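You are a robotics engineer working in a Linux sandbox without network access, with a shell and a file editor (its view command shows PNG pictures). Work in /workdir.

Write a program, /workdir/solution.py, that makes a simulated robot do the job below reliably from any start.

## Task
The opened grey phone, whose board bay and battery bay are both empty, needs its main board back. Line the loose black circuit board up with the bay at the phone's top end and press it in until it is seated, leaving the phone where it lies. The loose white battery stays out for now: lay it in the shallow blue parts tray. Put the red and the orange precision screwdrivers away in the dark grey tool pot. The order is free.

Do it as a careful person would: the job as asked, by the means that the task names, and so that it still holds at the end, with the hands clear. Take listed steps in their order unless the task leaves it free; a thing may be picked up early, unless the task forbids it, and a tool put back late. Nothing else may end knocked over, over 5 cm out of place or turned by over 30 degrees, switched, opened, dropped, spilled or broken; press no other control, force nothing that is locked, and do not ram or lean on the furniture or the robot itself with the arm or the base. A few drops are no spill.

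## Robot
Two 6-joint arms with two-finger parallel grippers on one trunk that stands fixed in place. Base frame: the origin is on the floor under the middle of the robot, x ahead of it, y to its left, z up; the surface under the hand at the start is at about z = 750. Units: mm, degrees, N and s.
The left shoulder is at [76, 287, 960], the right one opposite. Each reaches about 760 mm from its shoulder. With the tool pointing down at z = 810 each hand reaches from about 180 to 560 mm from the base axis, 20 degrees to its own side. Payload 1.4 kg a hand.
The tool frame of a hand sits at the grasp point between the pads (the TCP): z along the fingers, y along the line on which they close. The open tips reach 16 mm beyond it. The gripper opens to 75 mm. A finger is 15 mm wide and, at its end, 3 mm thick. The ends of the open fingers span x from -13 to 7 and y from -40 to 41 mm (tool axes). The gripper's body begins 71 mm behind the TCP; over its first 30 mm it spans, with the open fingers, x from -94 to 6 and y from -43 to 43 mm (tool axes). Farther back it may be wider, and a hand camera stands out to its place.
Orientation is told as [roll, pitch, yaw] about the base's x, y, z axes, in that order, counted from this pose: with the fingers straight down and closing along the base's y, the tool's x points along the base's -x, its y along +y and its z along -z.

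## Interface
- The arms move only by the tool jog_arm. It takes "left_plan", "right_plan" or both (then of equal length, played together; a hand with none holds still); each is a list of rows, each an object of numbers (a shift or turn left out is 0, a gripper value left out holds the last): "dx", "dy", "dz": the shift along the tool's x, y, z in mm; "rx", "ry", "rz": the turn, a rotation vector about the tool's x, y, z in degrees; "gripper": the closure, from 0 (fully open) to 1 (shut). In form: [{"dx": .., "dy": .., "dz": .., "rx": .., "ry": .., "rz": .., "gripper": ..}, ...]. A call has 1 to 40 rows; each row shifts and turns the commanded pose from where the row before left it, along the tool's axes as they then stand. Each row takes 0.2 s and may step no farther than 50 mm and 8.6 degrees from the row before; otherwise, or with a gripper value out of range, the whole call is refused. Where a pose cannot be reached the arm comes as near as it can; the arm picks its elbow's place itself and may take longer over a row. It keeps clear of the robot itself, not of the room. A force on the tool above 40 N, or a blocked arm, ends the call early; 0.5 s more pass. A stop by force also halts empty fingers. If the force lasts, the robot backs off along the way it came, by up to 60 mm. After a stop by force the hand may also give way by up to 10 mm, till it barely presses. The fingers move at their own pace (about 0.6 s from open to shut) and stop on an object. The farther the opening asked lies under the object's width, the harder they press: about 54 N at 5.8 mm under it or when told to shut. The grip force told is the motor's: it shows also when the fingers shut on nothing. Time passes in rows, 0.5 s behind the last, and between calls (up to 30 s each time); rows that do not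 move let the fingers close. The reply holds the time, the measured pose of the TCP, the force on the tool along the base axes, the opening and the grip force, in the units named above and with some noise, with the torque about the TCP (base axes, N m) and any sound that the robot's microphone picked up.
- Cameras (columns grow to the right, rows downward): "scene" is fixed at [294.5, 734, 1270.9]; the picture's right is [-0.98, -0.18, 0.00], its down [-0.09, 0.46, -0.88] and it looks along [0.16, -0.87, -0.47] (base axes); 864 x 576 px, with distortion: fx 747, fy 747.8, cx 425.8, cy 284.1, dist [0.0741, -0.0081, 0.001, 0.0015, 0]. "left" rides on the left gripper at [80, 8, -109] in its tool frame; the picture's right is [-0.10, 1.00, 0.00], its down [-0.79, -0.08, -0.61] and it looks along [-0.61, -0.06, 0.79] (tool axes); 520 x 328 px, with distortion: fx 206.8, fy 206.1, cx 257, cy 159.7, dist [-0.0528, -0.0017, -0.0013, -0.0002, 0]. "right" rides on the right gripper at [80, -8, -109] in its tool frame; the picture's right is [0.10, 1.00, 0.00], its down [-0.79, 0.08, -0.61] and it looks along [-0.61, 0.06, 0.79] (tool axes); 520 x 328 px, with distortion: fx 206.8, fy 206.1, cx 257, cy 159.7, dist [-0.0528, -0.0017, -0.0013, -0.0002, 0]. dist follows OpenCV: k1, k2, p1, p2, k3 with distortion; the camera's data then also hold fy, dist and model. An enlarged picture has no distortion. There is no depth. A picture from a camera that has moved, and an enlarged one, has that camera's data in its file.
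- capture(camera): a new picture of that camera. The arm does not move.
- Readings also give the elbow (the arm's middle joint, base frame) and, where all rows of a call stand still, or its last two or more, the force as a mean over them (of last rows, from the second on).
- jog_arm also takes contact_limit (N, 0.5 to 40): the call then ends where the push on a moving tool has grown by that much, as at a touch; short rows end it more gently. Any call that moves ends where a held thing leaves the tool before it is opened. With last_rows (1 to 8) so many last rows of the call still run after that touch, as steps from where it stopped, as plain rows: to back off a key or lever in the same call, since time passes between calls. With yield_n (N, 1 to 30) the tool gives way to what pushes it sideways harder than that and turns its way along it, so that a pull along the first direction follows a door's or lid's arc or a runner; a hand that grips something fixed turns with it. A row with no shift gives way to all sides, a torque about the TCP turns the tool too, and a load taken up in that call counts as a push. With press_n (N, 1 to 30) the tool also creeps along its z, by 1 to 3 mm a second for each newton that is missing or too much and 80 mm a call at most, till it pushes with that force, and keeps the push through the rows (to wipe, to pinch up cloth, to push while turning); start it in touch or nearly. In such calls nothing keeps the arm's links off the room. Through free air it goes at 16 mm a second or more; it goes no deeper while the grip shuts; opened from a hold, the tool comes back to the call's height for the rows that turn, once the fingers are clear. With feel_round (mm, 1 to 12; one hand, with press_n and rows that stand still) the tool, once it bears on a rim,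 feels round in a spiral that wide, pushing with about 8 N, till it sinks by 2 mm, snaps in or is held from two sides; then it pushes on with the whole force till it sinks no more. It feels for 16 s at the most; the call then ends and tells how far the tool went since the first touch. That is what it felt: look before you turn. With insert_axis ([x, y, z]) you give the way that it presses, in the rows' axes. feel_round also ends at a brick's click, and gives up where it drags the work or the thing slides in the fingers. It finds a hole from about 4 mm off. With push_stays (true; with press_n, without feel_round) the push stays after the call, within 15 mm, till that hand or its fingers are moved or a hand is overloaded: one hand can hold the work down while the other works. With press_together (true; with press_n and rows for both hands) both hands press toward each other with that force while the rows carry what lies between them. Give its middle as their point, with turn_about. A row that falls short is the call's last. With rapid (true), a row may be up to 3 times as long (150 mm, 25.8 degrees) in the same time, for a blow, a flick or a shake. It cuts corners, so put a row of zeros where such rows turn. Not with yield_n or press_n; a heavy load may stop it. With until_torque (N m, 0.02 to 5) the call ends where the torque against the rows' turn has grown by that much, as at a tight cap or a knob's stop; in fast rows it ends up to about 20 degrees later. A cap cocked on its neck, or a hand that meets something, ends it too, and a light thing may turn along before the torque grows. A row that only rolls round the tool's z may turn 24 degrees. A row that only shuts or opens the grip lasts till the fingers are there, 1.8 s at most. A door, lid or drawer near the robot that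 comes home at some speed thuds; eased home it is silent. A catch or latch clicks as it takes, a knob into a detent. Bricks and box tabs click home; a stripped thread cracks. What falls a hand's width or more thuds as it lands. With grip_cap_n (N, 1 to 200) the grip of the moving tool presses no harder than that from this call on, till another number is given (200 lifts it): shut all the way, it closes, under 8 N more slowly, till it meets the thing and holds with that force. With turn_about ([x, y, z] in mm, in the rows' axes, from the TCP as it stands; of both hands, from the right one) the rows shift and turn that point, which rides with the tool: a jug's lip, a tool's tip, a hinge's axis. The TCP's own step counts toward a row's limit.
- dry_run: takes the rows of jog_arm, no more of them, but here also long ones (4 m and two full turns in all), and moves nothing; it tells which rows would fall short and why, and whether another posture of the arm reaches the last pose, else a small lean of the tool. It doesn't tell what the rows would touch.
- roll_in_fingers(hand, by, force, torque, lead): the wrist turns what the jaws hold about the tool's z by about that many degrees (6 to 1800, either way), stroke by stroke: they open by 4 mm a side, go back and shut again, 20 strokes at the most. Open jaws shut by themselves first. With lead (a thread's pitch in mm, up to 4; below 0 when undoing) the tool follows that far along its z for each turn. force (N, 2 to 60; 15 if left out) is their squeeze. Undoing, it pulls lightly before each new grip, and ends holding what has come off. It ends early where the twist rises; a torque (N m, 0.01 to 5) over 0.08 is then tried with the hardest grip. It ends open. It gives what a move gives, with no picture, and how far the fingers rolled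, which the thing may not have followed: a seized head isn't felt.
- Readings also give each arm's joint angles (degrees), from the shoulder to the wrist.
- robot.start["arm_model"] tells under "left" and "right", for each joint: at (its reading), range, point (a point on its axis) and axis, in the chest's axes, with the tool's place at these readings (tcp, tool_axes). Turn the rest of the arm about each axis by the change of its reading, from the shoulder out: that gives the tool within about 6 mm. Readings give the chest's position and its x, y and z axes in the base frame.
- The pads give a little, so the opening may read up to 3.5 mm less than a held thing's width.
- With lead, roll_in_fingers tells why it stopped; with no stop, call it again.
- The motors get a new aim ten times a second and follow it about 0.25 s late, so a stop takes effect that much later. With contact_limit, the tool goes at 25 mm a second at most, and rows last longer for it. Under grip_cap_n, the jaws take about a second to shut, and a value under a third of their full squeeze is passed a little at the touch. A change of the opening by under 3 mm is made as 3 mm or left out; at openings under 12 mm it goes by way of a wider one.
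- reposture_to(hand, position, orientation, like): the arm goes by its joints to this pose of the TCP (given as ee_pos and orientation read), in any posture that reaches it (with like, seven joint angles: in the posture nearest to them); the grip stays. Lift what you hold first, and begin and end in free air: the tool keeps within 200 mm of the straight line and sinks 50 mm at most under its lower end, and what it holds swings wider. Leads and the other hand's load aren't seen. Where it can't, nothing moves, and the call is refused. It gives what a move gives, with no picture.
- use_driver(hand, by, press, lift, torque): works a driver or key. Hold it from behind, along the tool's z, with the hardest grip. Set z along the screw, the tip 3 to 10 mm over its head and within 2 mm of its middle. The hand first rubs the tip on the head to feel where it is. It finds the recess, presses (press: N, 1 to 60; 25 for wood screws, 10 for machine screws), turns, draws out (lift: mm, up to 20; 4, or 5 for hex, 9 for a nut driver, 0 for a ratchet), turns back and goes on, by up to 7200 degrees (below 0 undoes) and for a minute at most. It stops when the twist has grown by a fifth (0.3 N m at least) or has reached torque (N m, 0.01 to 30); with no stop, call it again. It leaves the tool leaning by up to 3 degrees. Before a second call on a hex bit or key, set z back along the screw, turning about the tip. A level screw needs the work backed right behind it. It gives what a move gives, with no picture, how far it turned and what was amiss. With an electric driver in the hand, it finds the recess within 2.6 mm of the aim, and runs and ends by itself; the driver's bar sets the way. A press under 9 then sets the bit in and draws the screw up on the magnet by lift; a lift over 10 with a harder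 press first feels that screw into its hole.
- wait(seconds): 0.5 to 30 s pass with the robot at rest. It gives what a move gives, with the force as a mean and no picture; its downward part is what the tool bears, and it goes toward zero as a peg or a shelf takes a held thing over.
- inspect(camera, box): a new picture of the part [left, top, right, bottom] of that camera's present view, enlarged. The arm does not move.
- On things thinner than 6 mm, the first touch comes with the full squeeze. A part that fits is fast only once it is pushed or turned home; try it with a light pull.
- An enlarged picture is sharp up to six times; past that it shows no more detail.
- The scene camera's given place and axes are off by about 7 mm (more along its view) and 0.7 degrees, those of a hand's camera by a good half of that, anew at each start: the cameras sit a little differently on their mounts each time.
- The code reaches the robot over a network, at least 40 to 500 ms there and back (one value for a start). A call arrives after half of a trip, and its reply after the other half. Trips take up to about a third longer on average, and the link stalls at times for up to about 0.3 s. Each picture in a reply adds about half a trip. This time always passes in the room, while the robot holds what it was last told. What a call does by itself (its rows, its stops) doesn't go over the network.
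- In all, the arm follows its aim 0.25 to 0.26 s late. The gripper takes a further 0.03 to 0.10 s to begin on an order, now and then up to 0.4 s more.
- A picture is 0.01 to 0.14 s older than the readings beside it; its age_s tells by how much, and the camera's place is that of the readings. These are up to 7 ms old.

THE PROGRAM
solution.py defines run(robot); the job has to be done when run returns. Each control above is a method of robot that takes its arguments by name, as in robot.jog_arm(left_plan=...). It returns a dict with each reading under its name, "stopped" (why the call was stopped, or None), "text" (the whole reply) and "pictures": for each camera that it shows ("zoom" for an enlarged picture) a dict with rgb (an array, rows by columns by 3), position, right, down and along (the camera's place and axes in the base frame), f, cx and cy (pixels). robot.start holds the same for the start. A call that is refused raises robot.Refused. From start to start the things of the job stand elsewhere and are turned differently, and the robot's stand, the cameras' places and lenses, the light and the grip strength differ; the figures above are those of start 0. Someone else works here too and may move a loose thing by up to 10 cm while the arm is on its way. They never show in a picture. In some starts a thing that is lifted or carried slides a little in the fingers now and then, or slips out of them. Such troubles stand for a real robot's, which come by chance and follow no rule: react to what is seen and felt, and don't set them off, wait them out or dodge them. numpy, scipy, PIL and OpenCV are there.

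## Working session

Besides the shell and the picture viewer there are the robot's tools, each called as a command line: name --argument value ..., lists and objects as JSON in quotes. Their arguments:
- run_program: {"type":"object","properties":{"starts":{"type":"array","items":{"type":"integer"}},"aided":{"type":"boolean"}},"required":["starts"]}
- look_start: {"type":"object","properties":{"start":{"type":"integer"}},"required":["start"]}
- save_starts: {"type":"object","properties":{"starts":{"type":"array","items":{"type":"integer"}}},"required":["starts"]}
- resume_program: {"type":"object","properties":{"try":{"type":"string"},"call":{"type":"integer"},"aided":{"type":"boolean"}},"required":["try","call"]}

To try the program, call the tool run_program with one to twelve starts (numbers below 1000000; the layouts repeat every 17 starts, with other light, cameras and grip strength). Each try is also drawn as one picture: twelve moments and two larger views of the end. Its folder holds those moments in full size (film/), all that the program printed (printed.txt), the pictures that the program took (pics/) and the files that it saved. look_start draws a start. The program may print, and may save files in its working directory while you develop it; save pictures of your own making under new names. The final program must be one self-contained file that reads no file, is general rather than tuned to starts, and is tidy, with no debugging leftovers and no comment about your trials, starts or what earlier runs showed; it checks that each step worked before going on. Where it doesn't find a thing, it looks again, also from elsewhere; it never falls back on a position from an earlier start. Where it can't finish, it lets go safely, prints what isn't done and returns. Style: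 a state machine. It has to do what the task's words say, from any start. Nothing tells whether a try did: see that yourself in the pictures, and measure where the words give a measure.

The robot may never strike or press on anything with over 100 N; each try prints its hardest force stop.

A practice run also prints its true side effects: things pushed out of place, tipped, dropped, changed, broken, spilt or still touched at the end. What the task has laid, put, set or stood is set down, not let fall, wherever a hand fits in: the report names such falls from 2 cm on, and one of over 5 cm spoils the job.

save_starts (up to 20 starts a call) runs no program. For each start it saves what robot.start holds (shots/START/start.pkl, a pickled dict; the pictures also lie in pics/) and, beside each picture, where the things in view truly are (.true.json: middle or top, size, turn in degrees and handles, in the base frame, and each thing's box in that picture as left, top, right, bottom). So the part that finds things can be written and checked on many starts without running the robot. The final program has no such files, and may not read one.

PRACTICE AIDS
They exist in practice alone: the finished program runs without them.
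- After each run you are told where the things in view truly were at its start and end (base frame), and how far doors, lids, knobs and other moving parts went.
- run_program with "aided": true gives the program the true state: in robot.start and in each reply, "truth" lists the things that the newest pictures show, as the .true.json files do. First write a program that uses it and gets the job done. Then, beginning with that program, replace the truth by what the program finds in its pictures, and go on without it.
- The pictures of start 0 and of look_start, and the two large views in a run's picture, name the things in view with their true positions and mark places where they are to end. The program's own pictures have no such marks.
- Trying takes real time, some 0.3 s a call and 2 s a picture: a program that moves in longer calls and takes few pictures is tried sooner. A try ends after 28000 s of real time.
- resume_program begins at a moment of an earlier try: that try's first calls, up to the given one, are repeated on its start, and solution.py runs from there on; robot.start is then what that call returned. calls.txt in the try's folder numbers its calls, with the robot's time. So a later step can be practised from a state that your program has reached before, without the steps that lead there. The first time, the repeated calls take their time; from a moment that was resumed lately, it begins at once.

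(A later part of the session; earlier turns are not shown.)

View /workdir/view/a.png

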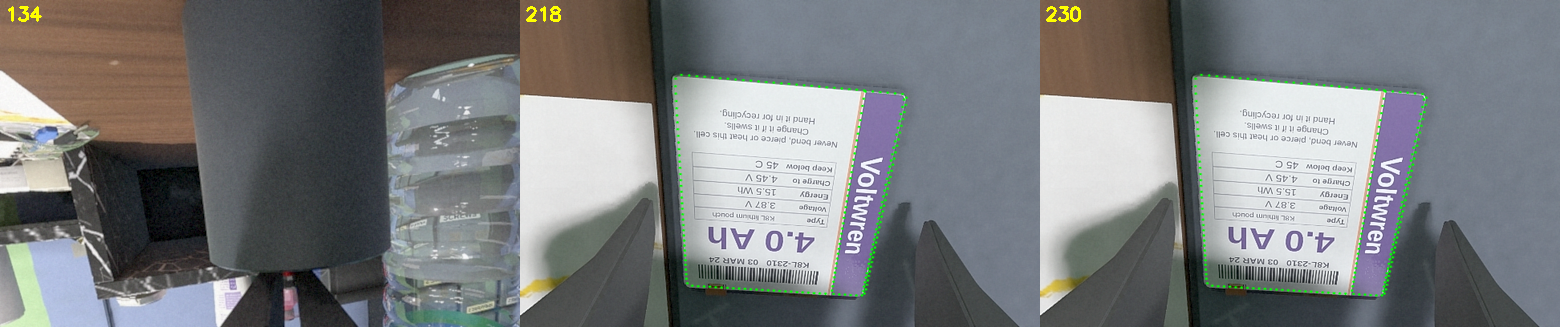

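```bash
cd /workdir; wc -l dev/src/*; cat dev/src/10_head.py dev/src/20_parts.py
```

```text
   87 dev/src/10_head.py
  240 dev/src/20_parts.py
  253 dev/src/30_vision.py
  384 dev/src/40_arm.py
  233 dev/src/50_plan.py
  559 dev/src/60_job.py
 1756 total
"""Seat a phone's main board, lay its battery in the tray and put two screwdrivers in the pot.

Things are found by matching simple models of them to the pictures. Every fit of a thing that
lies flat also tells how the arm truly stands, which corrects its readings. Lengths are in mm,
angles in degrees, and poses are 4 x 4 matrices in the base frame unless they are named otherwise.
"""
import copy
import functools
import itertools
from collections import Counter
from dataclasses import dataclass, replace

import cv2
import numpy as np
from numpy.linalg import inv, norm
from scipy.optimize import least_squares
from scipy.spatial.transform import Rotation

TABLE = 750.0
SIDES = ("left", "right")


class Setback(Exception):
    """A step did not work; the state machine lets go and looks again."""


# ---------------------------------------------------------------- poses

def rigid(shift=(0, 0, 0), turn=(0, 0, 0)):
    """Pose from a shift and a rotation vector."""
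    pose = np.eye(4)
    pose[:3, :3] = cv2.Rodrigues(np.radians(np.array(turn, float)))[0]
    pose[:3, 3] = shift
    return pose


def lying(x, y, yaw):
    """Pose of a thing that lies on the table."""
    return rigid((x, y, TABLE), (0, 0, yaw))


def from_axes(position, axes):
    u, _, vt = np.linalg.svd(np.array(axes, float).T)
    pose = rigid(position)
    pose[:3, :3] = u @ vt
    return pose


def pointing(yaw=0.0, lean=0.0, roll=0.0):
    """The tool's turn: fingers down, then leaning away from its camera and rolled sideways."""
    return (rigid(turn=(0, 0, yaw)) @ rigid(turn=(roll, 0, 0)) @ rigid(turn=(0, -lean, 0))
            @ np.diag([-1.0, 1.0, -1.0, 1.0]))


def apply(pose, points):
    return np.asarray(points, float) @ pose[:3, :3].T + pose[:3, 3]


def raised(pose, height):
    return rigid((0, 0, height)) @ pose


def turn_of(pose):
    return Rotation.from_matrix(pose[:3, :3]).as_rotvec(degrees=True)


def heading(vector):
    return float(np.degrees(np.arctan2(vector[1], vector[0])))


def yaw_of(pose):
    return heading(pose[:2, 0])


def wrap(angle):
    return (angle + 180.0) % 360.0 - 180.0


def gap(a, b):
    """Level distance between two poses."""
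    return float(norm(a[:2, 3] - b[:2, 3]))


def line(start, end, spacing):
    return np.linspace(start, end, int(norm(np.subtract(end, start)) / spacing) + 2)


# ---------------------------------------------------------------- what the things look like

MAT = (88, 98, 118)
COLOUR_AXES = np.array([[0.2, 0.2, 0.2], [1.0, -1.0, 0.0], [0.5, 0.5, -1.0]], np.float32)


def tones(rgb):
    """Logarithmic brightness and two colour axes; a colour cast only shifts them."""
    return np.log(np.asarray(rgb, np.float32) + 14) @ COLOUR_AXES.T


@dataclass
class Contour:
    """Points on edges, the edges' directions, the colour step from right to left of each, and how
    far the real edges may lie from them."""
    points: np.ndarray
    along: np.ndarray
    steps: np.ndarray
    slack: float = 0.35


def colour_step(inside, outside):
    inside, outside = np.asarray(inside, float), np.asarray(outside, float)
    return (inside - outside) @ COLOUR_AXES.T / ((inside + outside).mean(-1, keepdims=True) / 2 + 14)


def outline(x0, x1, y0, y1, radius, spacing):
    """Evenly spaced points, anticlockwise round a rounded rectangle, and their directions."""
    corners = ((x1 - radius, y1 - radius), (x0 + radius, y1 - radius),
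               (x0 + radius, y0 + radius), (x1 - radius, y0 + radius))
    arcs = [np.radians(90 * k + np.linspace(0, 90, 7)) for k in range(4)]
    ring = np.vstack([c + radius * np.c_[np.cos(a), np.sin(a)] for c, a in zip(corners, arcs)])
    ring = np.vstack([ring, ring[:1]])
    length = np.r_[0, np.cumsum(norm(np.diff(ring, axis=0), axis=1))]
    count = max(10, int(length[-1] / spacing))

    def at(shift):
        s = ((np.arange(count) + 0.5) * length[-1] / count + shift) % length[-1]
        return np.c_[np.interp(s, length, ring[:, 0]), np.interp(s, length, ring[:, 1])]

    along = at(0.2) - at(-0.2)
    return at(0.0), along / norm(along, axis=1, keepdims=True)


class Part:
    """A thing as coloured patches (x0, x1, y0, y1, corner radius, height, colour, sharp), seen
    from above and painted in their order. The first patch or `box` gives its outline. `level` is
    the height of what is seen, `top` that of the thing, and `grain` the size of telling detail."""

    FINE, MARGIN, REACH, GROUND = 0.2, 6, 4, MAT
    YAWS, STRETCHES = np.arange(0, 360, 6), (1.0,)

    def __init__(self, name, patches, level, top, grain, spacing=1.5, box=None):
        self.name, self.level, self.top, self.grain = name, level, top, grain
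        box = np.array(box or patches[0][:4], float).reshape(2, 2)
        self.middle, self.half = box.mean(1), np.diff(box).ravel() / 2
        self.radius = float(norm(self.half))
        self.size = 2 * (self.half + self.MARGIN)
        self.paint = np.full((*np.round(self.size / self.FINE).astype(int), 3), self.GROUND, np.uint8)
        owner = np.full(self.paint.shape[:2], -1, np.int16)
        for k, patch in enumerate(patches):
            ring = np.round(self.cell(outline(*patch[:5], self.FINE)[0])[:, ::-1]).astype(np.int32)
            cv2.fillPoly(self.paint, [ring], patch[6])
            cv2.fillPoly(owner, [ring], k)
        points, along, steps = [], [], []
        for k, patch in enumerate(patches):
            ring, way = outline(*patch[:5], spacing)
            inner, outer = (tuple(np.round(self.cell(ring + s * way[:, ::-1] * (-1, 1))).astype(int).T)
                            for s in (0.5, -0.5))
            step = colour_step(self.paint[inner], self.paint[outer])
            keep = (owner[inner] == k) & (owner[outer] < k) & (norm(step, axis=1) > 0.1) & patch[7]
            points.append(np.c_[ring, np.full(len(ring), patch[5])][keep])
            along.append(np.c_[way, np.zeros(len(way))][keep])
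            steps.append(step[keep])
        self.contour = Contour(np.vstack(points), np.vstack(along), np.vstack(steps))

    def cell(self, points):
        return (points - self.middle + self.size / 2) / self.FINE - 0.5

    def features(self, rgb, grain):
        """What is compared between the template and a picture, both seen from above."""
        image = tones(rgb)
        image[..., 0] -= 0.6 * cv2.GaussianBlur(image[..., 0], (0, 0), 12 / grain)
        return image

    def template(self, grain):
        rows, columns = np.round(self.size / grain).astype(int)
        small = cv2.resize(self.paint, (columns, rows), interpolation=cv2.INTER_AREA)
        return self.features(cv2.GaussianBlur(small.astype(np.float32), (0, 0), 0.8), grain)

    def edges(self, eye):
        """The contour as it is seen from this point of the thing's frame."""
        return self.contour

    def centre(self, pose):
        return apply(pose, (*self.middle, self.level))

    def corners(self, margin=0.0, height=0.0):
        return np.array([(*(self.middle + (self.half + margin) * signs), height)
                         for signs in ((-1, -1), (1, -1), (1, 1), (-1, 1))])

    def block(self):
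        return np.vstack([self.corners(0.5, 0), self.corners(0.5, min(self.top, 9))])

    def border(self, margin=0.0):
        corners = self.corners(margin)
        return np.vstack([line(a, b, 8) for a, b in zip(corners, np.roll(corners, 1, 0))])

    def distance(self, pose, points):
        """Level distance of points from the thing's outline, 0 inside it."""
        local = apply(inv(pose), points)[:, :2]
        return norm(np.maximum(np.abs(local - self.middle) - self.half, 0), axis=1)


class Tray(Part):
    """Known by its blue alone. On the sides that face the camera its outline is its foot."""

    MARGIN, REACH = 18, 9
    YAWS = np.arange(0, 180, 6)

    def features(self, rgb, grain):
        return np.clip(-tones(rgb)[..., 1:].sum(-1, keepdims=True) / 0.2 - 1.8, 0, 1)

    def edges(self, eye):
        points = self.contour.points.copy()
        outward = self.contour.along[:, 1::-1] * (1, -1)
        points[((eye - points)[:, :2] * outward).sum(1) > 0, 2] = 0
        return replace(self.contour, points=points, slack=0.9)


class Driver(Part):
    """A screwdriver, known by its handle's hue. Its x runs from the cap's end to the tip."""

    HANDLE = np.array([(8.5, 3.7), (15, 3.2), (22, 2.9), (35, 3.8), (58, 3.8), (67.5, 2.0)])

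    def __init__(self, name, colour):
        super().__init__(name, [(8.5, 67, -3.5, 3.5, 1, 4.5, colour, True)],
                         level=4.5, top=11, grain=1.5, box=(0, 102, -5.5, 5.5))
        self.hue = tones(colour)[1:]

    def tint(self, rgb):
        """How much of the handle's colour each pixel has, and whether its hue is the handle's."""
        colours = tones(rgb)[..., 1:] / (self.hue @ self.hue)
        along, across = colours @ self.hue, colours @ (self.hue[::-1] * (1, -1))
        return along, np.abs(across) < 0.3 * along + 0.05

    def features(self, rgb, grain):
        along, alike = self.tint(rgb)
        ground = cv2.morphologyEx(along, cv2.MORPH_OPEN, np.ones((int(14 / grain),) * 2))
        return np.float32(alike * np.clip((along - np.maximum(ground, 0)) / 0.35 - 0.45, 0, 1))[..., None]


class Round(Part):
    """An upright tube, known by its thin, lighter rim."""

    GROUND = (42, 42, 45)
    YAWS, STRETCHES = (0,), (0.88, 0.92, 0.96, 1.0, 1.04, 1.08, 1.12)
    WALL = 4.0

    def features(self, rgb, grain):
        light = tones(rgb)[..., 0]
        return np.clip(light - cv2.GaussianBlur(light, (0, 0), 3 / grain), -0.06, 0.06)[..., None]

    def distance(self, pose, points):
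        out = norm(np.asarray(points)[:, :2] - pose[:2, 3], axis=1) - self.half[0]
        return np.maximum(np.maximum(out, -out - self.WALL), 0)


class Column(Round):
    """A round space that the hands keep out of."""

    WALL = np.inf


def disc(x, y, radius, height, colour):
    return (x - radius, x + radius, y - radius, y + radius, radius, height, colour, True)


def plates(height, colour, *boxes):
    return [(*box, 0.2, height, colour, True) for box in boxes]


GOLD, BRASS, COPPER, STEEL = (200, 170, 100), (150, 130, 80), (210, 140, 95), (175, 180, 180)
DARK, FRAME, FLOOR, WHITE, PURPLE = (42, 44, 48), (62, 65, 68), (140, 145, 150), (215, 215, 218), (100, 75, 150)

# The board's and the phone's x run toward the phone's top; the phone's origin is its bay's middle.
BOARD = Part("main board", [
    (-23, 23, -33.4, 33.4, 5, 0.3, (50, 58, 72), True),
    *plates(1.3, STEEL, (-15.9, 2.2, -25.9, -10.9), (-17.4, -4.3, -9.7, 7.4), (-11.9, 1.1, 8.7, 25.7)),
    *plates(2.3, COPPER, (-11.9, 1.6, -24.7, -12.3), (-8, 0.4, 9.6, 22.9)),
    *plates(1.2, STEEL, (-13.8, -4.7, -31.7, -27.1), (-1, 5.3, -30.9, -25.7), (-9.9, -0.8, 26.8, 31.4),
            (13.2, 20.4, -14.8, -8.2), (15.8, 20.5, -24.9, -16.9)),
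    *plates(1.8, BRASS, (-21.2, -18.2, -26.3, -18.7), (-21.4, -18.9, -7.9, 5.6), (-20.9, -18.4, 16.8, 26.4),
            (-16, -13.5, 14.3, 22.9), (7.8, 10.4, -25.8, -18.1)),
    (2.6, 5.7, 9.7, 25.2, 0.3, 1.2, STEEL, False),
    (6.7, 18.2, 7.5, 27.6, 2, 3.2, (130, 135, 140), False),
    *[disc(12.8, y, 2.5, 3.3, DARK) for y in (12.75, 22)],
    *[disc(x, y, 1.95, 1, GOLD) for x, y in ((-20.1, -13.05), (-20.1, 12.75), (8.7, -29.85), (5.7, 29.65))],
], level=1.5, top=4, grain=2.0)

PHONE = Part("phone", [
    (-126.5, 25.7, -36, 36, 9, 5, FRAME, False),
    (-102, 23.6, -33.7, 33.7, 4, 3, FLOOR, False),
    (-100.7, -26.45, -31.15, 29.65, 1, 3, (172, 178, 178), True),
    *plates(3.5, FRAME, (-24.55, -23.2, -33.6, 33.6)),
    *plates(3, (55, 55, 57), (-102, -25, 0.8, 13.75)),
    *plates(5.5, (165, 90, 45), (-25.7, -23.45, 1.25, 13.25)),
    (-14.1, 1.9, -17.75, 8.3, 1, 3, (190, 150, 142), True),
    (7.8, 19.7, 6.3, 28.15, 1, 3, DARK, True),
    (15.25, 22.2, -9.1, 3.65, 1, 3, DARK, True),
    (-123, -105, 5, 33, 2, 4, (45, 90, 65), False),
    (-122, -106, -8.5, 2, 0.3, 5, (190, 120, 65), False),
    (-113, -106, -4, 5, 0.3, 6, WHITE, False),
    *[disc(x, y, 1.78, 3, GOLD) for x, y in
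      ((-19.95, -14.65), (-19.95, 12.25), (16.8, -29.55), (8.95, 9.3), (9.85, 30.05))],
], level=3.5, top=6, grain=3.0)

BATTERY = Part("battery", [
    (-31, 31, -36.3, 36.3, 2, 4, WHITE, True),
    (-30.2, -19.3, -36.2, 36.2, 0.5, 4, PURPLE, True),
    (-28, -22, -18, 18, 0.5, 4, (150, 135, 180), False),
    (-11, 23, 10, 18.5, 0.5, 4, (165, 155, 190), False),
    (-14, 26, 26, 32, 0.5, 4, (135, 135, 138), False),
], level=4, top=4, grain=2.5, spacing=2.0)

RED = Driver("red screwdriver", (140, 22, 26))
ORANGE = Driver("orange screwdriver", (175, 110, 22))
TRAY = Tray("tray", [(-60, 60, -47.2, 47.2, 5, 16, (35, 100, 175), True)], level=12, top=16, grain=4.0, spacing=3.0)
POT = Round("tool pot", [disc(0, 0, 35, 80, (72, 74, 82)), disc(0, 0, 31.5, 80, DARK)],
            level=80, top=80, grain=1.6, spacing=3.0)
BOTTLE = Column("bottle", [disc(0, 0, 55, 0, WHITE)], level=162, top=325, grain=4.0)
POTTED = Column("screwdrivers in the pot", [disc(0, 0, 48, 0, WHITE)], level=80, top=112, grain=4.0)
DRIVERS = (RED, ORANGE)
TRAY_FLOOR, POT_FLOOR, BAY_FLOOR = 2.0, 7.0, 4.5


def room(points, things):
    """How far these points stay from all the things, given as {part: pose}."""
    return min((np.hypot(part.distance(pose, points), np.maximum(points[:, 2] - TABLE - part.top, 0)).min()
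                for part, pose in things.items()), default=np.inf)
```

```bash
cd /workdir; cat dev/src/30_vision.py
```

```text
# ---------------------------------------------------------------- pictures

class Picture:
    """A picture with its lens. `pose` is the camera's; `hidden` marks what the hand covers."""

    def __init__(self, data):
        self.rgb = np.asarray(data["rgb"], np.float32)
        self.focal = np.array([data["f"], data.get("fy", data["f"])], float)
        self.centre = np.array([data["cx"], data["cy"]], float)
        self.dist = np.array(data.get("dist", np.zeros(5)), float)
        self.pose = from_axes(data["position"], [data[k] for k in ("right", "down", "along")])
        self.hidden = np.zeros(self.rgb.shape[:2], np.uint8)

    def pixels(self, points):
        """Pixels of points given in the camera's frame."""
        flat = np.clip(points[..., :2] / np.maximum(points[..., 2:], 1.0), -1.8, 1.8)
        x, y, r2 = flat[..., 0], flat[..., 1], (flat ** 2).sum(-1)
        k1, k2, p1, p2, k3 = self.dist
        gain = 1 + r2 * (k1 + r2 * (k2 + r2 * k3))
        bent = np.stack([x * gain + 2 * p1 * x * y + p2 * (r2 + 2 * x * x),
                         y * gain + p1 * (r2 + 2 * y * y) + 2 * p2 * x * y], -1)
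        return bent * self.focal + self.centre

    def project(self, points):
        return self.pixels(apply(inv(self.pose), points))

    def shows(self, pixels, border=2):
        rows, columns = self.hidden.shape
        inside = ((pixels >= border) & (pixels < (columns - border, rows - border))).all(-1)
        cells = np.where(inside[..., None], pixels, 0).astype(int)
        return inside & (self.hidden[cells[..., 1], cells[..., 0]] == 0)

    def hide(self, points):
        """Marks the hull of points, given in the camera's frame, as covered."""
        hull = cv2.convexHull(np.round(self.pixels(points)).astype(np.int32))
        cv2.fillConvexPoly(self.hidden, hull, 1)

    def covered_by(self, points):
        """A copy in which the hull of these points of the base frame is hidden too."""
        other = copy.copy(self)
        other.hidden = self.hidden.copy()
        if len(points):
            other.hide(apply(inv(self.pose), points))
        return other

    def sample(self, pixels, rgb=None):
        return cv2.remap(self.rgb if rgb is None else rgb, pixels.astype(np.float32), None,
                         cv2.INTER_LINEAR, borderMode=cv2.BORDER_REPLICATE)

    def plan(self, centre, radius, grain, height):
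        """The level plane at this height seen from above (rows along x), and where it shows."""
        ticks = np.arange(-int(radius / grain), int(radius / grain) + 1) * grain
        x, y = np.meshgrid(centre[0] + ticks, centre[1] + ticks, indexing="ij")
        pixels = self.project(np.stack([x, y, np.full_like(x, TABLE + height)], -1))
        detail = grain * self.focal[0] / norm(self.pose[:3, 3] - (*centre, TABLE + height))
        rgb = cv2.GaussianBlur(self.rgb, (0, 0), max(0.5, 0.5 * detail))
        return self.sample(pixels, rgb), self.shows(pixels)

    def on_level(self, pixels, height):
        """Where the rays of these pixels meet a level plane."""
        lens = np.array([[self.focal[0], 0, self.centre[0]], [0, self.focal[1], self.centre[1]], [0, 0, 1]])
        flat = cv2.undistortPoints(np.array(pixels, float).reshape(-1, 1, 2), lens, self.dist)[:, 0]
        rays = np.c_[flat, np.ones(len(flat))] @ self.pose[:3, :3].T
        return self.pose[:3, 3] + rays * (TABLE + height - self.pose[2, 3]) / np.minimum(rays[:, 2:], -0.01)


def peaks(scores, count, spread):
    """The highest places of a score map, at least `spread` cells apart."""
    scores = scores.copy()
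    for _ in range(count):
        row, column = np.unravel_index(np.argmax(scores), scores.shape)
        yield float(scores[row, column]), row, column
        cv2.circle(scores, (int(column), int(row)), int(spread), -1.0, -1)


def match(part, picture, centre, radius, grain, yaws, count=1):
    """The best (score, pose) for a part whose middle lies within `radius` of `centre`. Where
    several are asked for, their middles have to show. Stretches allow for a wrong camera tilt."""
    rgb, shown = picture.plan(centre, radius + part.radius + part.MARGIN + 2, grain, part.level)
    if shown.sum() < 50:
        return []
    rgb[~shown] = np.median(rgb[shown], axis=0)
    plan, model = part.features(rgb, grain), part.template(grain)
    plan[~shown] = model.mean((0, 1))
    model -= model.mean((0, 1))
    size, cells = plan.shape[0], model.shape[0] * model.shape[1]
    middle = (size - 1) / 2
    best, best_yaw = np.full((size, size), -1, np.float32), np.zeros((size, size), np.float32)
    away = (centre - picture.pose[:2, 3])[::-1] / norm(centre - picture.pose[:2, 3])
    for yaw, stretch in itertools.product(yaws, part.STRETCHES):
        shape = rigid(turn=(0, 0, yaw))[:2, :2] @ (stretch * (np.eye(2) + (stretch - 1) * np.outer(away, away)))
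        spin = np.c_[shape, middle * (1 - shape.sum(1))]
        turned = cv2.warpAffine(plan, spin, (size, size), borderMode=cv2.BORDER_REPLICATE)
        product = cv2.matchTemplate(turned, model, cv2.TM_CCORR)
        sums, squares = (cv2.boxFilter(image, -1, model.shape[1::-1], anchor=(0, 0), normalize=False)
                         [:product.shape[0], :product.shape[1]] for image in (turned, turned ** 2))
        spread = np.atleast_3d(squares - sums ** 2 / cells).sum(-1)
        score = 2 * product / (spread + (model ** 2).sum())
        spin[:, 2] -= (np.array(model.shape[1::-1]) - 1) / 2
        score = cv2.warpAffine(score, spin, (size, size), borderValue=-1,
                               flags=cv2.INTER_LINEAR | cv2.WARP_INVERSE_MAP)
        best_yaw[score > best] = yaw
        best = np.maximum(best, score)
    if count > 1:
        best[~shown] = -1
    return [(score, lying(centre[0] + (row - middle) * grain, centre[1] + (column - middle) * grain,
                          best_yaw[row, column]) @ rigid((*-part.middle, 0)))
            for score, row, column in peaks(best, count, part.radius / grain)]


def find_edges(picture, pixels, normals, steps, reach):
    """How far along its normal each edge truly lies, and whether it was found."""
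    ticks = np.arange(-np.ceil(reach) - 2, np.ceil(reach) + 2.1, 0.5)
    line = pixels[:, None] + ticks[:, None] * normals[:, None]
    sideways = normals[:, None, ::-1] * (1, -1)
    rgb = sum(picture.sample(line + k * sideways) for k in (-1.2, 0, 1.2)) / 3
    level = cv2.blur(rgb.mean(-1), (13, 1)) + 14
    rgb = cv2.GaussianBlur(rgb, (7, 1), 1.2)
    size = norm(steps, axis=1, keepdims=True)
    fall = np.einsum("ntc,nc->nt", (rgb[:, :-4] - rgb[:, 4:]) @ COLOUR_AXES.T, steps / size) / level[:, 2:-2]
    ticks, inner = ticks[3:-3], fall[:, 1:-1]
    crest = (inner >= fall[:, :-2]) & (inner >= fall[:, 2:])
    merit = crest * np.minimum(inner, size) * (1 - 0.5 * (ticks / (reach + 1)) ** 2)
    rows, at = np.arange(len(pixels)), merit.argmax(1)
    before, top, after = (fall[rows, at + k] for k in range(3))
    shift = 0.25 * (before - after) / np.minimum(before - 2 * top + after, -1e-6)
    found = crest[rows, at] & (top > np.maximum(0.12 * size[:, 0], 0.025))
    return ticks[at] + np.clip(shift, -0.5, 0.5), found


@dataclass
class Fit:
    values: np.ndarray
    covariance: np.ndarray
    support: float
    shown: float

    def sound(self, least=0.6):
        return self.support > least and self.shown > 0.25


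def fit_contour(picture, contour, place, covariance, reach):
    """Fits the values v of place(v), the thing's pose in the camera's frame, to the picture's
    edges. `covariance` is that of v beforehand. Strong edges are first sought within `reach` mm;
    faint ones join once the fit is close."""
    weight = np.linalg.cholesky(inv(covariance)).T
    values = np.zeros(len(covariance))
    scale = picture.focal[0] / np.median(apply(place(values), contour.points)[:, 2])
    strong = norm(contour.steps, axis=1) > 0.2
    for span in np.geomspace(max(reach * scale, 2.5), 2.0, 7):
        pose = place(values)
        pixels = picture.pixels(apply(pose, contour.points))
        way = picture.pixels(apply(pose, contour.points + 0.3 * contour.along)) - pixels
        normals = way[:, ::-1] * (-1, 1) / np.maximum(norm(way, axis=1, keepdims=True), 1e-9)
        shown = picture.shows(pixels)
        offsets, found = find_edges(picture, pixels, normals, contour.steps, span)
        use = shown & found & (strong | (span < max(1.3 * scale, 3.1)))
        if use.sum() < 12:
            return Fit(values, covariance, 0.0, float(shown.mean()))
        targets = pixels[use] + offsets[use, None] * normals[use]
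        noise = max(0.6, (contour.slack - 0.35) * scale) * np.sqrt(max(use.sum() / 40, 1))

        def misses(v):
            return ((picture.pixels(apply(place(v), contour.points[use])) - targets) * normals[use]).sum(1)

        def residuals(v):
            miss = misses(v)
            return np.r_[miss / np.sqrt(1 + (3 * miss / span) ** 2) / noise, weight @ v]

        result = least_squares(residuals, values, x_scale=np.sqrt(np.diag(covariance)), max_nfev=8)
        values = result.x
    close = np.abs(misses(values)) < max(1.2, contour.slack * scale)
    return Fit(values, inv(result.jac.T @ result.jac), close.sum() / shown.sum(), float(shown.mean()))


def pinpoint(part, picture, guess, radius, yaws, spread):
    """Finds a part that is off the table, near `guess`, in all six freedoms; None if it isn't there."""
    frame = guess @ inv(lying(0, 0, 0))
    local = copy.copy(picture)
    local.pose = inv(frame) @ picture.pose
    for _, pose in match(part, local, part.middle, radius, 0.6 * part.grain, yaws):
        fit = fit_contour(local, part.contour, lambda v: inv(local.pose) @ pose @ rigid(v[:3], v[3:]),
                          np.diag(np.square(spread)), 4)
        if fit.sound():
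            return frame @ pose @ rigid(fit.values[:3], fit.values[3:])
    return None


def find_propped(part, picture, flat, height):
    """Finds a part near `flat` that lies level at this height, or leans on something."""
    leans = [rigid((0, 0, 8), turn) for turn in ((14, 0, 0), (-14, 0, 0), (0, 14, 0), (0, -14, 0))]
    poses = (pinpoint(part, picture, flat @ guess, 10, (-4, 0, 4), (3, 3, 4, 6, 6, 4))
             for guess in [rigid((0, 0, height)), *leans])
    return next((pose for pose in poses if pose is not None), None)


def strip(driver, picture, pose):
    """The picture along a screwdriver's axis, equally far past both ends of its handle: the x of
    the rows, the y of the columns, where the handle is, and what shows."""
    x, y = driver.HANDLE[[0, -1], 0].mean() + np.arange(-64, 64.1, 0.5), np.arange(-12, 12.1, 0.5)
    pixels = picture.project(apply(pose, np.stack(np.broadcast_arrays(x[:, None], y, driver.level), -1)))
    along, alike = driver.tint(picture.sample(pixels, cv2.GaussianBlur(picture.rgb, (0, 0), 0.8)))
    shown = picture.shows(pixels)
    along *= alike & shown
    mask = np.uint8(along > max(0.3, 0.6 * np.percentile(along, 98)))
    _, labels, stats, _ = cv2.connectedComponentsWithStats(cv2.morphologyEx(mask, cv2.MORPH_CLOSE, np.ones((5, 7))))
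    return x, y, (labels > 0) & (stats[labels, cv2.CC_STAT_AREA] > 100), shown


def trace(driver, picture, pose):
    """Corrects a screwdriver's pose by its handle's axis and visible ends; None if it isn't there."""
    start, end = driver.HANDLE[[0, -1], 0]
    for _ in range(3):
        x, y, handle, shown = strip(driver, picture, pose)
        widths = handle.sum(1) / 2
        rows = np.flatnonzero(widths >= 2)
        whole = rows[shown[rows][:, np.abs(y) < 5].all(1)]
        if len(whole) < 36:
            return None
        middles = handle[whole] @ y / (2 * widths[whole])
        slope, offset = np.polyfit(x[whole], middles, 1)
        shifts = [x[row] - place for row, way, place in ((rows[0], -4, start), (rows[-1], 4, end))
                  if 0 <= row + way < len(x) and shown[row + way, np.abs(y) < 3].all()]
        if not shifts:
            return None
        pose = pose @ rigid((0, offset, 0), (0, 0, heading((1, slope)))) @ rigid((np.mean(shifts), 0, 0))
    straight = np.std(middles - slope * x[whole] - offset) < 0.75
    return pose if straight and -22 < shifts[-1] - shifts[0] < 12 and 3 < np.median(widths[whole]) < 12 else None


def right_way_round(driver, picture, pose, guess):
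    """The pose or its reverse, by the handle's waist and taper; where they don't show, by `guess`."""
    x, y, handle, shown = strip(driver, picture, pose)
    radii, model = handle.sum(1) / 4, np.interp(x, *driver.HANDLE.T)
    known = shown[:, np.abs(y) < 5].all(1) & (np.abs(x - x.mean()) < 27.5)
    uneven = (model - model[::-1]) * known * known[::-1]
    likeness = (radii - radii[::-1]) @ uneven / max(uneven @ uneven, 5) + 0.3 * pose[:3, 0] @ guess[:3, 0]
    return pose if likeness > 0 else pose @ rigid((2 * x.mean(), 0, 0), (0, 0, 180))


def find_bottle(picture):
    """The bottle's pose, by the green band on its blue label, or None."""
    colours = tones(cv2.GaussianBlur(picture.rgb, (0, 0), 0.7))
    cold = (colours[..., 1] < -0.3) & (picture.hidden == 0)
    near_blue = cv2.dilate(np.uint8(cold & (colours[..., 2] < -0.45)), np.ones((7, 7))) > 0
    _, labels = cv2.connectedComponents(np.uint8(cold & (colours[..., 2] > -0.1)))
    for label, seam in Counter(labels[near_blue & (labels > 0)]).most_common(3):
        band = picture.on_level(np.argwhere(labels == label)[:, ::-1], BOTTLE.level)[:, :2]
        away = np.median(band, axis=0) - picture.pose[:2, 3]
        width = np.ptp(band @ (away[::-1] * (1, -1))) / norm(away)
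        if seam > 15 and 45 < width < 120:
            return lying(*(np.median(band, axis=0) + 36 * away / norm(away)), 0)
    return None
```

```bash
cd /workdir; cat dev/src/40_arm.py
```

```text
# ---------------------------------------------------------------- the arms

TIP = np.array([1.2, 0.0, 16.0])
FINGER = np.array([[-23.6, 0, -8], [-4.5, 0, 16], [6.6, 0, 16], [6.6, 2.7, 16], [8.6, 6.3, -13.4],
                   [9.1, 14.8, -35]])
FINGER_ROOT = np.array([[-94, 0, -58], [-94, 10, -71], [9, 38, -71], [9, 0, -71]])
PALM = np.array(list(itertools.product((-94, 12), (-78, 78), (-71, -101))), float)
WIDEST = 75.0
CHEST_FRONT, PEDESTAL_FRONT, PEDESTAL_TOP = 115.0, 160.0, 855.0


def fingers(points, width):
    """Both fingers' points at this opening, from those of one finger."""
    return [(points + (0, width / 2, 0)) * (1, side, 1) for side in (1, -1)]


@functools.lru_cache(maxsize=64)
def hand_points(width):
    """Points on the fingers, and points on the hand's body, camera and wrist, in the tool's frame."""
    edges = [*zip(FINGER, FINGER[1:]), (FINGER[0], FINGER_ROOT[0]), (FINGER[2], FINGER_ROOT[3]),
             (FINGER[-1], FINGER_ROOT[2]), ((-4.5, 2.7, 16), (-23.6, 5, -8)), ((-23.6, 5, -8), FINGER_ROOT[1])]
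    finger = np.vstack([line(a, b, 4) for a, b in edges])
    palm = [line(a, b, 14) for a, b in itertools.combinations(PALM, 2)]
    ring = np.array([(np.cos(a), np.sin(a), 0) for a in np.radians(np.arange(0, 360, 30))])
    wrist = [(-44, 0, z) + 40 * ring for z in range(-260, -100, 30)]
    camera = [(86, 0, -120) + 28 * np.roll(ring, k, axis=1) for k in range(3)]
    return np.vstack(fingers(finger, width)), np.vstack(palm + wrist + camera)


def off_trunk(tool):
    """Whether the hand is clear of the robot's own body at this pose."""
    x, _, z = apply(tool, hand_points(0)[1]).T
    return (x > np.where(z < PEDESTAL_TOP, PEDESTAL_FRONT, CHEST_FRONT)).all()


def finger_contour(width):
    points, along = [], []
    for side, line in zip((-1, 1), fingers(FINGER, width)):
        for start, end, count in zip(line, line[1:], (16, 8, 3, 14, 8)):
            points.append(start + np.outer((np.arange(count) + 0.5) / count, end - start))
            along.append(np.tile(side * (end - start) / norm(end - start), (count, 1)))
    points = np.vstack(points)
    return Contour(points, np.vstack(along), np.tile([-0.4, 0, 0], (len(points), 1)))


class Chain:
    """The kinematics of an arm's six moving joints."""

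    def __init__(self, model, chest):
        self.used = [k for k, axis in enumerate(model["axis"]) if any(axis)]
        self.zero, self.range, points, axes = (np.array(model[key], float)[self.used]
                                               for key in ("at", "range", "point", "axis"))
        self.points, self.axes = points + chest, axes / norm(axes, axis=1, keepdims=True)
        self.tool = from_axes(np.add(model["tcp"], chest), model["tool_axes"])

    def links(self, joints):
        pose, poses = np.eye(4), []
        for point, axis, angle in zip(self.points, self.axes, joints - self.zero):
            step = rigid(turn=axis * angle)
            step[:3, 3] = point - step[:3, :3] @ point
            pose = pose @ step
            poses.append(pose)
        return np.array(poses)

    def forward(self, joints):
        return self.links(joints)[-1] @ self.tool

    def slopes(self, links, point):
        """How a point on the tool shifts, and how the tool turns, with each joint (per radian)."""
        axes = np.einsum("kij,kj->ki", links[:, :3, :3], self.axes)
        points = np.einsum("kij,kj->ki", links[:, :3, :3], self.points) + links[:, :3, 3]
        return np.c_[np.cross(axes, point - points), axes].T

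    def solve(self, pose, joints, margin=0.0):
        """Joint angles near the given ones that reach the pose, or None."""
        weights = np.array([1, 1, 1, 200, 200, 200.0])
        for _ in range(30):
            links = self.links(joints)
            tool = links[-1] @ self.tool
            miss = weights * np.r_[pose[:3, 3] - tool[:3, 3], np.radians(turn_of(pose @ inv(tool)))]
            if norm(miss) < 0.05:
                return joints
            slope = weights[:, None] * self.slopes(links, tool[:3, 3])
            step = np.degrees(np.linalg.solve(slope.T @ slope + 25 * np.eye(6), slope.T @ miss))
            joints = np.clip(joints + step * min(1, 25 / np.abs(step).max()),
                             self.range[:, 0] + margin, self.range[:, 1] - margin)
        return None


def between(start, end, share):
    pose = start @ rigid(turn=share * turn_of(inv(start) @ end))
    pose[:3, 3] += share * (end[:3, 3] - start[:3, 3])
    return pose


def eased(steps):
    """The shares of a way of about so many steps that slows at its end."""
    count = int(steps) + 1
    return np.r_[1:count, count - 0.35, count - 0.1, count] / count


class Arm:
    """One arm with its camera. It keeps a Kalman estimate of the errors of its readings: joint
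    offsets (0:6), the camera's shift and turn on its mount (6:12), the height (12), and a tilt
    and height (13:16) that hold only near the present pose."""

    SPREAD = np.array([0.7, 1, 1, 2.5, 2, 2, 2.5, 2.5, 5, 0.25, 0.25, 0.25, 2, 0.4, 0.4, 1.5])
    FRICTION = np.array([0.2, 0.8, 0.45, 0.3, 0.33, 0.33])
    STIFFNESS = np.array([1400, 1400, 1400, 175, 175, 175.0])

    def __init__(self, robot, side):
        self.robot, self.side = robot, side
        self.chain = Chain(robot.start["arm_model"][side], np.array(robot.start["chest position"]))
        self.errors, self.covariance = np.zeros(16), np.diag(self.SPREAD ** 2)
        self.lag = np.outer((-1, 1), self.FRICTION)
        self.read(robot.start)
        self.command = self.measured_at = self.told
        self.seed, self.shoulder = self.joints, self.chain.points[0]
        self.snapped = self.knows_fingers = self.astray = False
        self.lens = Picture(robot.start["pictures"][side])
        self.mount = inv(self.told) @ self.lens.pose

    def read(self, reply):
        turn = Rotation.from_euler("xyz", reply[f"{self.side}_orientation"], degrees=True)
        self.told = rigid(reply[f"{self.side}_ee_pos"], turn.as_rotvec(degrees=True)) @ pointing()
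        joints = np.array(reply[f"{self.side}_joint angles"], float)[self.chain.used]
        finer = self.chain.solve(self.told, joints)
        self.joints = joints if finer is None else finer
        self.width = reply[f"{self.side}_grip_width"]

    def correction(self, joints, errors):
        """What turns a pose as it is read into the true one, at these joint angles."""
        true = self.chain.forward(joints + errors[:6])
        pivot = rigid(true[:3, 3])
        local = rigid((0, 0, errors[12] + errors[15]), (errors[13], errors[14], 0))
        return pivot @ local @ inv(pivot) @ true @ inv(self.chain.forward(joints))

    def camera(self, errors):
        """The camera's true pose on the tool."""
        return rigid(errors[6:9]) @ self.mount @ rigid(turn=errors[9:12])

    @property
    def pose(self):
        return self.correction(self.joints, self.errors) @ self.told

    def pose_at(self, joints):
        return self.correction(joints, self.errors) @ self.chain.forward(joints)

    def joints_for(self, pose, joints, margin=0.0):
        """The joint readings at which the tool truly has this pose, or None."""
        for _ in range(2):
            joints = self.chain.solve(inv(self.correction(joints, self.errors)) @ pose, joints, margin)
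            if joints is None:
                return None
        return joints

    def outward(self, pose):
        way = (pose[:3, 3] - self.shoulder) * (1, 1, 0)
        return way / norm(way)

    def reaches(self, *poses):
        """Whether the arm gets to all these poses with a little to spare."""
        joints = self.seed
        for pose in poses:
            joints = self.joints_for(rigid(7 * self.outward(pose)) @ pose, joints, 3.0)
            if joints is None:
                return False
        return True

    def play(self, rows, **options):
        for first in range(0, len(rows), 40):
            reply = self.robot.jog_arm(**{f"{self.side}_plan": rows[first:first + 40]}, **options)
            self.read(reply)
            self.snapped |= "snap" in reply["text"]
            if reply["stopped"]:
                self.command, self.astray = self.told, True
                raise Setback(reply["stopped"])
            self.astray |= "out of reach" in reply["text"]

    def restate(self):
        """Sets the commanded pose anew, in free air, where the robot may have altered it."""
        if not self.astray:
            return
        aim = np.clip(self.joints + self.lag.mean(0), *self.chain.range.T)
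        command, like = self.chain.forward(aim), np.zeros(7)
        like[self.chain.used] = aim
        turn = Rotation.from_matrix((command @ pointing())[:3, :3]).as_euler("xyz", degrees=True)
        try:
            self.read(self.robot.reposture_to(hand=self.side, position=command[:3, 3].tolist(),
                                              orientation=turn.tolist(), like=like.tolist()))
            self.command, self.astray = command, False
        except self.robot.Refused as refusal:
            print(f"the {self.side} arm keeps its command: {refusal}")

    def steer(self, commands):
        """Takes the commanded pose through these, a row or a few for each."""
        rows = []
        for goal in commands:
            whole = inv(self.command) @ goal
            count = int(max(norm(whole[:3, 3]) / 48, norm(turn_of(whole)) / 8.4)) + 1
            stops = [between(self.command, goal, k / count) for k in range(count + 1)]
            for before, after in zip(stops, stops[1:]):
                step = inv(before) @ after
                rows.append(dict(zip(("dx", "dy", "dz", "rx", "ry", "rz"),
                                     map(float, np.r_[step[:3, 3], turn_of(step)]))))
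            self.command = goal
        self.play(rows)

    def leading(self, joints, force):
        """The joint commands that make the fingertips push with this force from these angles."""
        links = self.chain.links(joints)
        lever = self.chain.slopes(links, apply(links[-1] @ self.chain.tool, TIP))[:3]
        return joints + force @ lever / self.STIFFNESS

    def follow(self, path, force=(0, 0, 0)):
        """Goes through joint angles. Each joint's command leads by the lag that it showed last, and
        by as much as makes the fingertips push with this force where something holds them back."""
        aims, before, ways = [], self.joints, np.zeros(6)
        for joints in path:
            after = self.leading(joints, force)
            ways = np.where(np.abs(after - before) > 0.04, np.sign(after - before), ways)
            aim = after + self.lag.mean(0) + ways * (self.lag[1] - self.lag[0]) / 2
            aims.append(np.clip(aim, *self.chain.range.T))
            before = after
        self.steer([self.chain.forward(aim) for aim in aims])
        for row, way in enumerate((-1, 1)):
            seen = np.clip(aims[-1] - self.joints, way * self.FRICTION - 0.7, way * self.FRICTION + 0.7)
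            self.lag[row] += 0.6 * (seen - self.lag[row]) * (ways == way) * (not any(force) and not self.astray)

    def relax(self):
        self.follow([self.joints])

    def move(self, goal, pace=10.0):
        """Goes in a straight line to a true pose."""
        path, start = [self.joints], self.pose
        whole = inv(start) @ goal
        for share in eased(max(norm(whole[:3, 3]) / pace, norm(turn_of(whole)) / (pace / 3))):
            path.append(self.joints_for(between(start, goal, share), path[-1]))
            if path[-1] is None:
                raise Setback("a pose is out of reach")
        self.follow(path[1:])

    def travel(self, goal, things, load):
        """Goes to a pose by the joints, as low as keeps the hand and its load clear of the things."""
        self.restate()
        body = np.vstack([*hand_points(self.width), load])
        end = self.joints_for(goal, self.seed)
        if end is None:
            raise Setback("a pose is out of reach")

        def clearance(joints):
            points = apply(self.pose_at(joints), body)
            return min(room(points, things), points[:, 2].min() - TABLE)

        def lifted(joints, height):
            pose = self.pose_at(joints)
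            rise = max(height - pose[2, 3], 0)
            return self.joints_for(rigid(rise * ((0, 0, 1) - 0.35 * self.outward(pose))) @ pose, joints)

        needed = min(18, clearance(self.joints) - 3, clearance(end) - 3)
        lowest = min(self.pose[2, 3], goal[2, 3])
        detours = [[lifted(joints, lowest + rise) for joints in (self.joints, end)] for rise in (0, 25, 55, 100, 160)]
        for detour in detours + [[detours[3][0], self.seed, detours[3][1]]]:
            if any(joints is None for joints in detour):
                continue
            stops, path = [self.joints, *detour, end], []
            for before, after in zip(stops, stops[1:]):
                span = norm(self.chain.forward(before)[:3, 3] - self.chain.forward(after)[:3, 3])
                steps = max(span / 28, np.abs(after - before).max() / 6)
                path += [before + share * (after - before) for share in eased(steps) if steps > 0.02]
            if all(clearance(joints) >= needed for joints in path):
                break
        else:
            raise Setback("there is no clear way")
        self.follow(path + [end])
        if self.astray:
            self.restate()
            self.move(goal)

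    def drag(self, shift, push):
        """Moves the fingertips by a level shift while they push down on what is under them."""
        start, length = self.pose, norm(shift)
        way = np.r_[shift[:2], 0] / length
        for lead in np.arange(3, length + 24, max(2, length / 10)):
            sunk = np.clip(self.pose[2, 3] - start[2, 3], -12, 0)
            joints = self.joints_for(raised(rigid(lead * way), sunk) @ start, self.joints)
            if joints is None or self.astray:
                break
            self.follow([joints], (0, 0, -push))
            if (apply(self.pose, TIP) - apply(start, TIP)) @ way > length:
                break

    def settle(self, pose, level=1.0, height=2.0, turn=1.0, tries=6):
        """Corrects the pose in free air till it is within these bounds; tells whether it is."""
        for attempt in range(tries + 1):
            miss = self.pose[:3, 3] - pose[:3, 3]
            if norm(miss[:2]) < level and abs(miss[2]) < height and norm(turn_of(inv(pose) @ self.pose)) < turn:
                return True
            joints = self.joints_for(pose, self.joints)
            if attempt == tries or joints is None:
                return False
            self.follow([joints])

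    def grip(self, width, force=200.0):
        row = {"gripper": float(np.clip(1 - width / WIDEST, 0, 1))}
        self.play([row, {}], grip_cap_n=force)

    def picture(self, points=None):
        """A new picture: the whole view, or the part that holds these points of the base frame."""
        if points is None:
            data = self.robot.capture(camera=self.side)["pictures"][self.side]
        else:
            pixels = self.lens.pixels(apply(inv(self.pose @ self.camera(self.errors)), points))
            whole = np.array(self.lens.hidden.shape[::-1])
            half = whole / 2 * np.clip((np.ptp(pixels, axis=0) / whole).max(), 1 / 6, 0.9)
            middle = np.clip((pixels.min(0) + pixels.max(0)) / 2, half, whole - half)
            box = [int(round(edge)) for edge in np.r_[middle - half, middle + half]]
            data = self.robot.inspect(camera=self.side, box=box)["pictures"]["zoom"]
        return self.develop(Picture(data))

    def develop(self, picture):
        """Gives a picture its camera's true pose and marks the hand in it."""
        picture.pose = self.pose @ self.camera(self.errors)
        grown = fingers(np.vstack([FINGER + (1, 1, 1), FINGER - (1, 1, 0), FINGER_ROOT]), self.width)
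        for points in (*grown, PALM):
            picture.hide(apply(inv(self.camera(self.errors)), points))
        return picture

    def fade(self):
        """Forgets the local errors as far as the tool has moved since they were measured."""
        step = inv(self.measured_at) @ self.told
        kept = np.exp(-norm(step[:3, 3]) / 150 - norm(turn_of(step)) / 40)
        fading = np.r_[np.ones(13), np.full(3, kept)]
        self.errors, self.measured_at = self.errors * fading, self.told
        self.covariance = self.covariance * np.outer(fading, fading) + np.diag((1 - fading ** 2) * self.SPREAD ** 2)

    def learn_height(self, height):
        """Takes in the tool's true height, known by a touch."""
        self.fade()
        slope = np.array([(self.correction(self.joints, self.errors + step) @ self.told - self.pose)[2, 3]
                          for step in np.eye(16)])
        gain = self.covariance @ slope / (slope @ self.covariance @ slope + 1.0)
        self.errors = self.errors + gain * (height - self.pose[2, 3])
        self.covariance = self.covariance - np.outer(gain, slope @ self.covariance)

    def learn(self, fit):
        self.errors = self.errors + fit.values[:16]
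        self.covariance = fit.covariance[:16, :16]

    def find_fingers(self):
        """Measures how the camera sits on the hand, by the open fingers' outline."""
        contour = finger_contour(self.width)
        frame = np.vstack([contour.points + shift for shift in ((0, 9, 16), (0, -9, 0))])
        picture = self.picture(apply(self.pose, frame))
        picture.hidden[:] = 0
        fit = fit_contour(picture, contour, lambda v: inv(self.camera(self.errors + v)), self.covariance, 7)
        if fit.support > 0.65:
            self.learn(fit)
            self.knows_fingers = True

    def measure(self, part, picture, guess, leeway=(15, 15, 6), least=0.6):
        """Fits a part that lies on the table near `guess`, and with it the arm's errors; None if it
        isn't there."""
        seen = inv(self.pose) @ guess
        self.fade()

        def poses(v):
            tool = self.correction(self.joints, self.errors + v[:16]) @ self.told
            carried = tool @ seen
            return tool, lying(*carried[:2, 3], yaw_of(carried)) @ rigid((v[16], v[17], 0), (0, 0, v[18]))

        def place(v):
            tool, thing = poses(v)
            return inv(tool @ self.camera(self.errors + v[:16])) @ thing

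        spread = np.diag(np.r_[np.zeros(16), leeway] ** 2)
        spread[:16, :16] = self.covariance
        fit = fit_contour(picture, part.edges((inv(guess) @ picture.pose)[:3, 3]), place, spread, part.REACH)
        if not fit.sound(least):
            return None
        pose = poses(fit.values)[1]
        self.learn(fit)
        return pose
```

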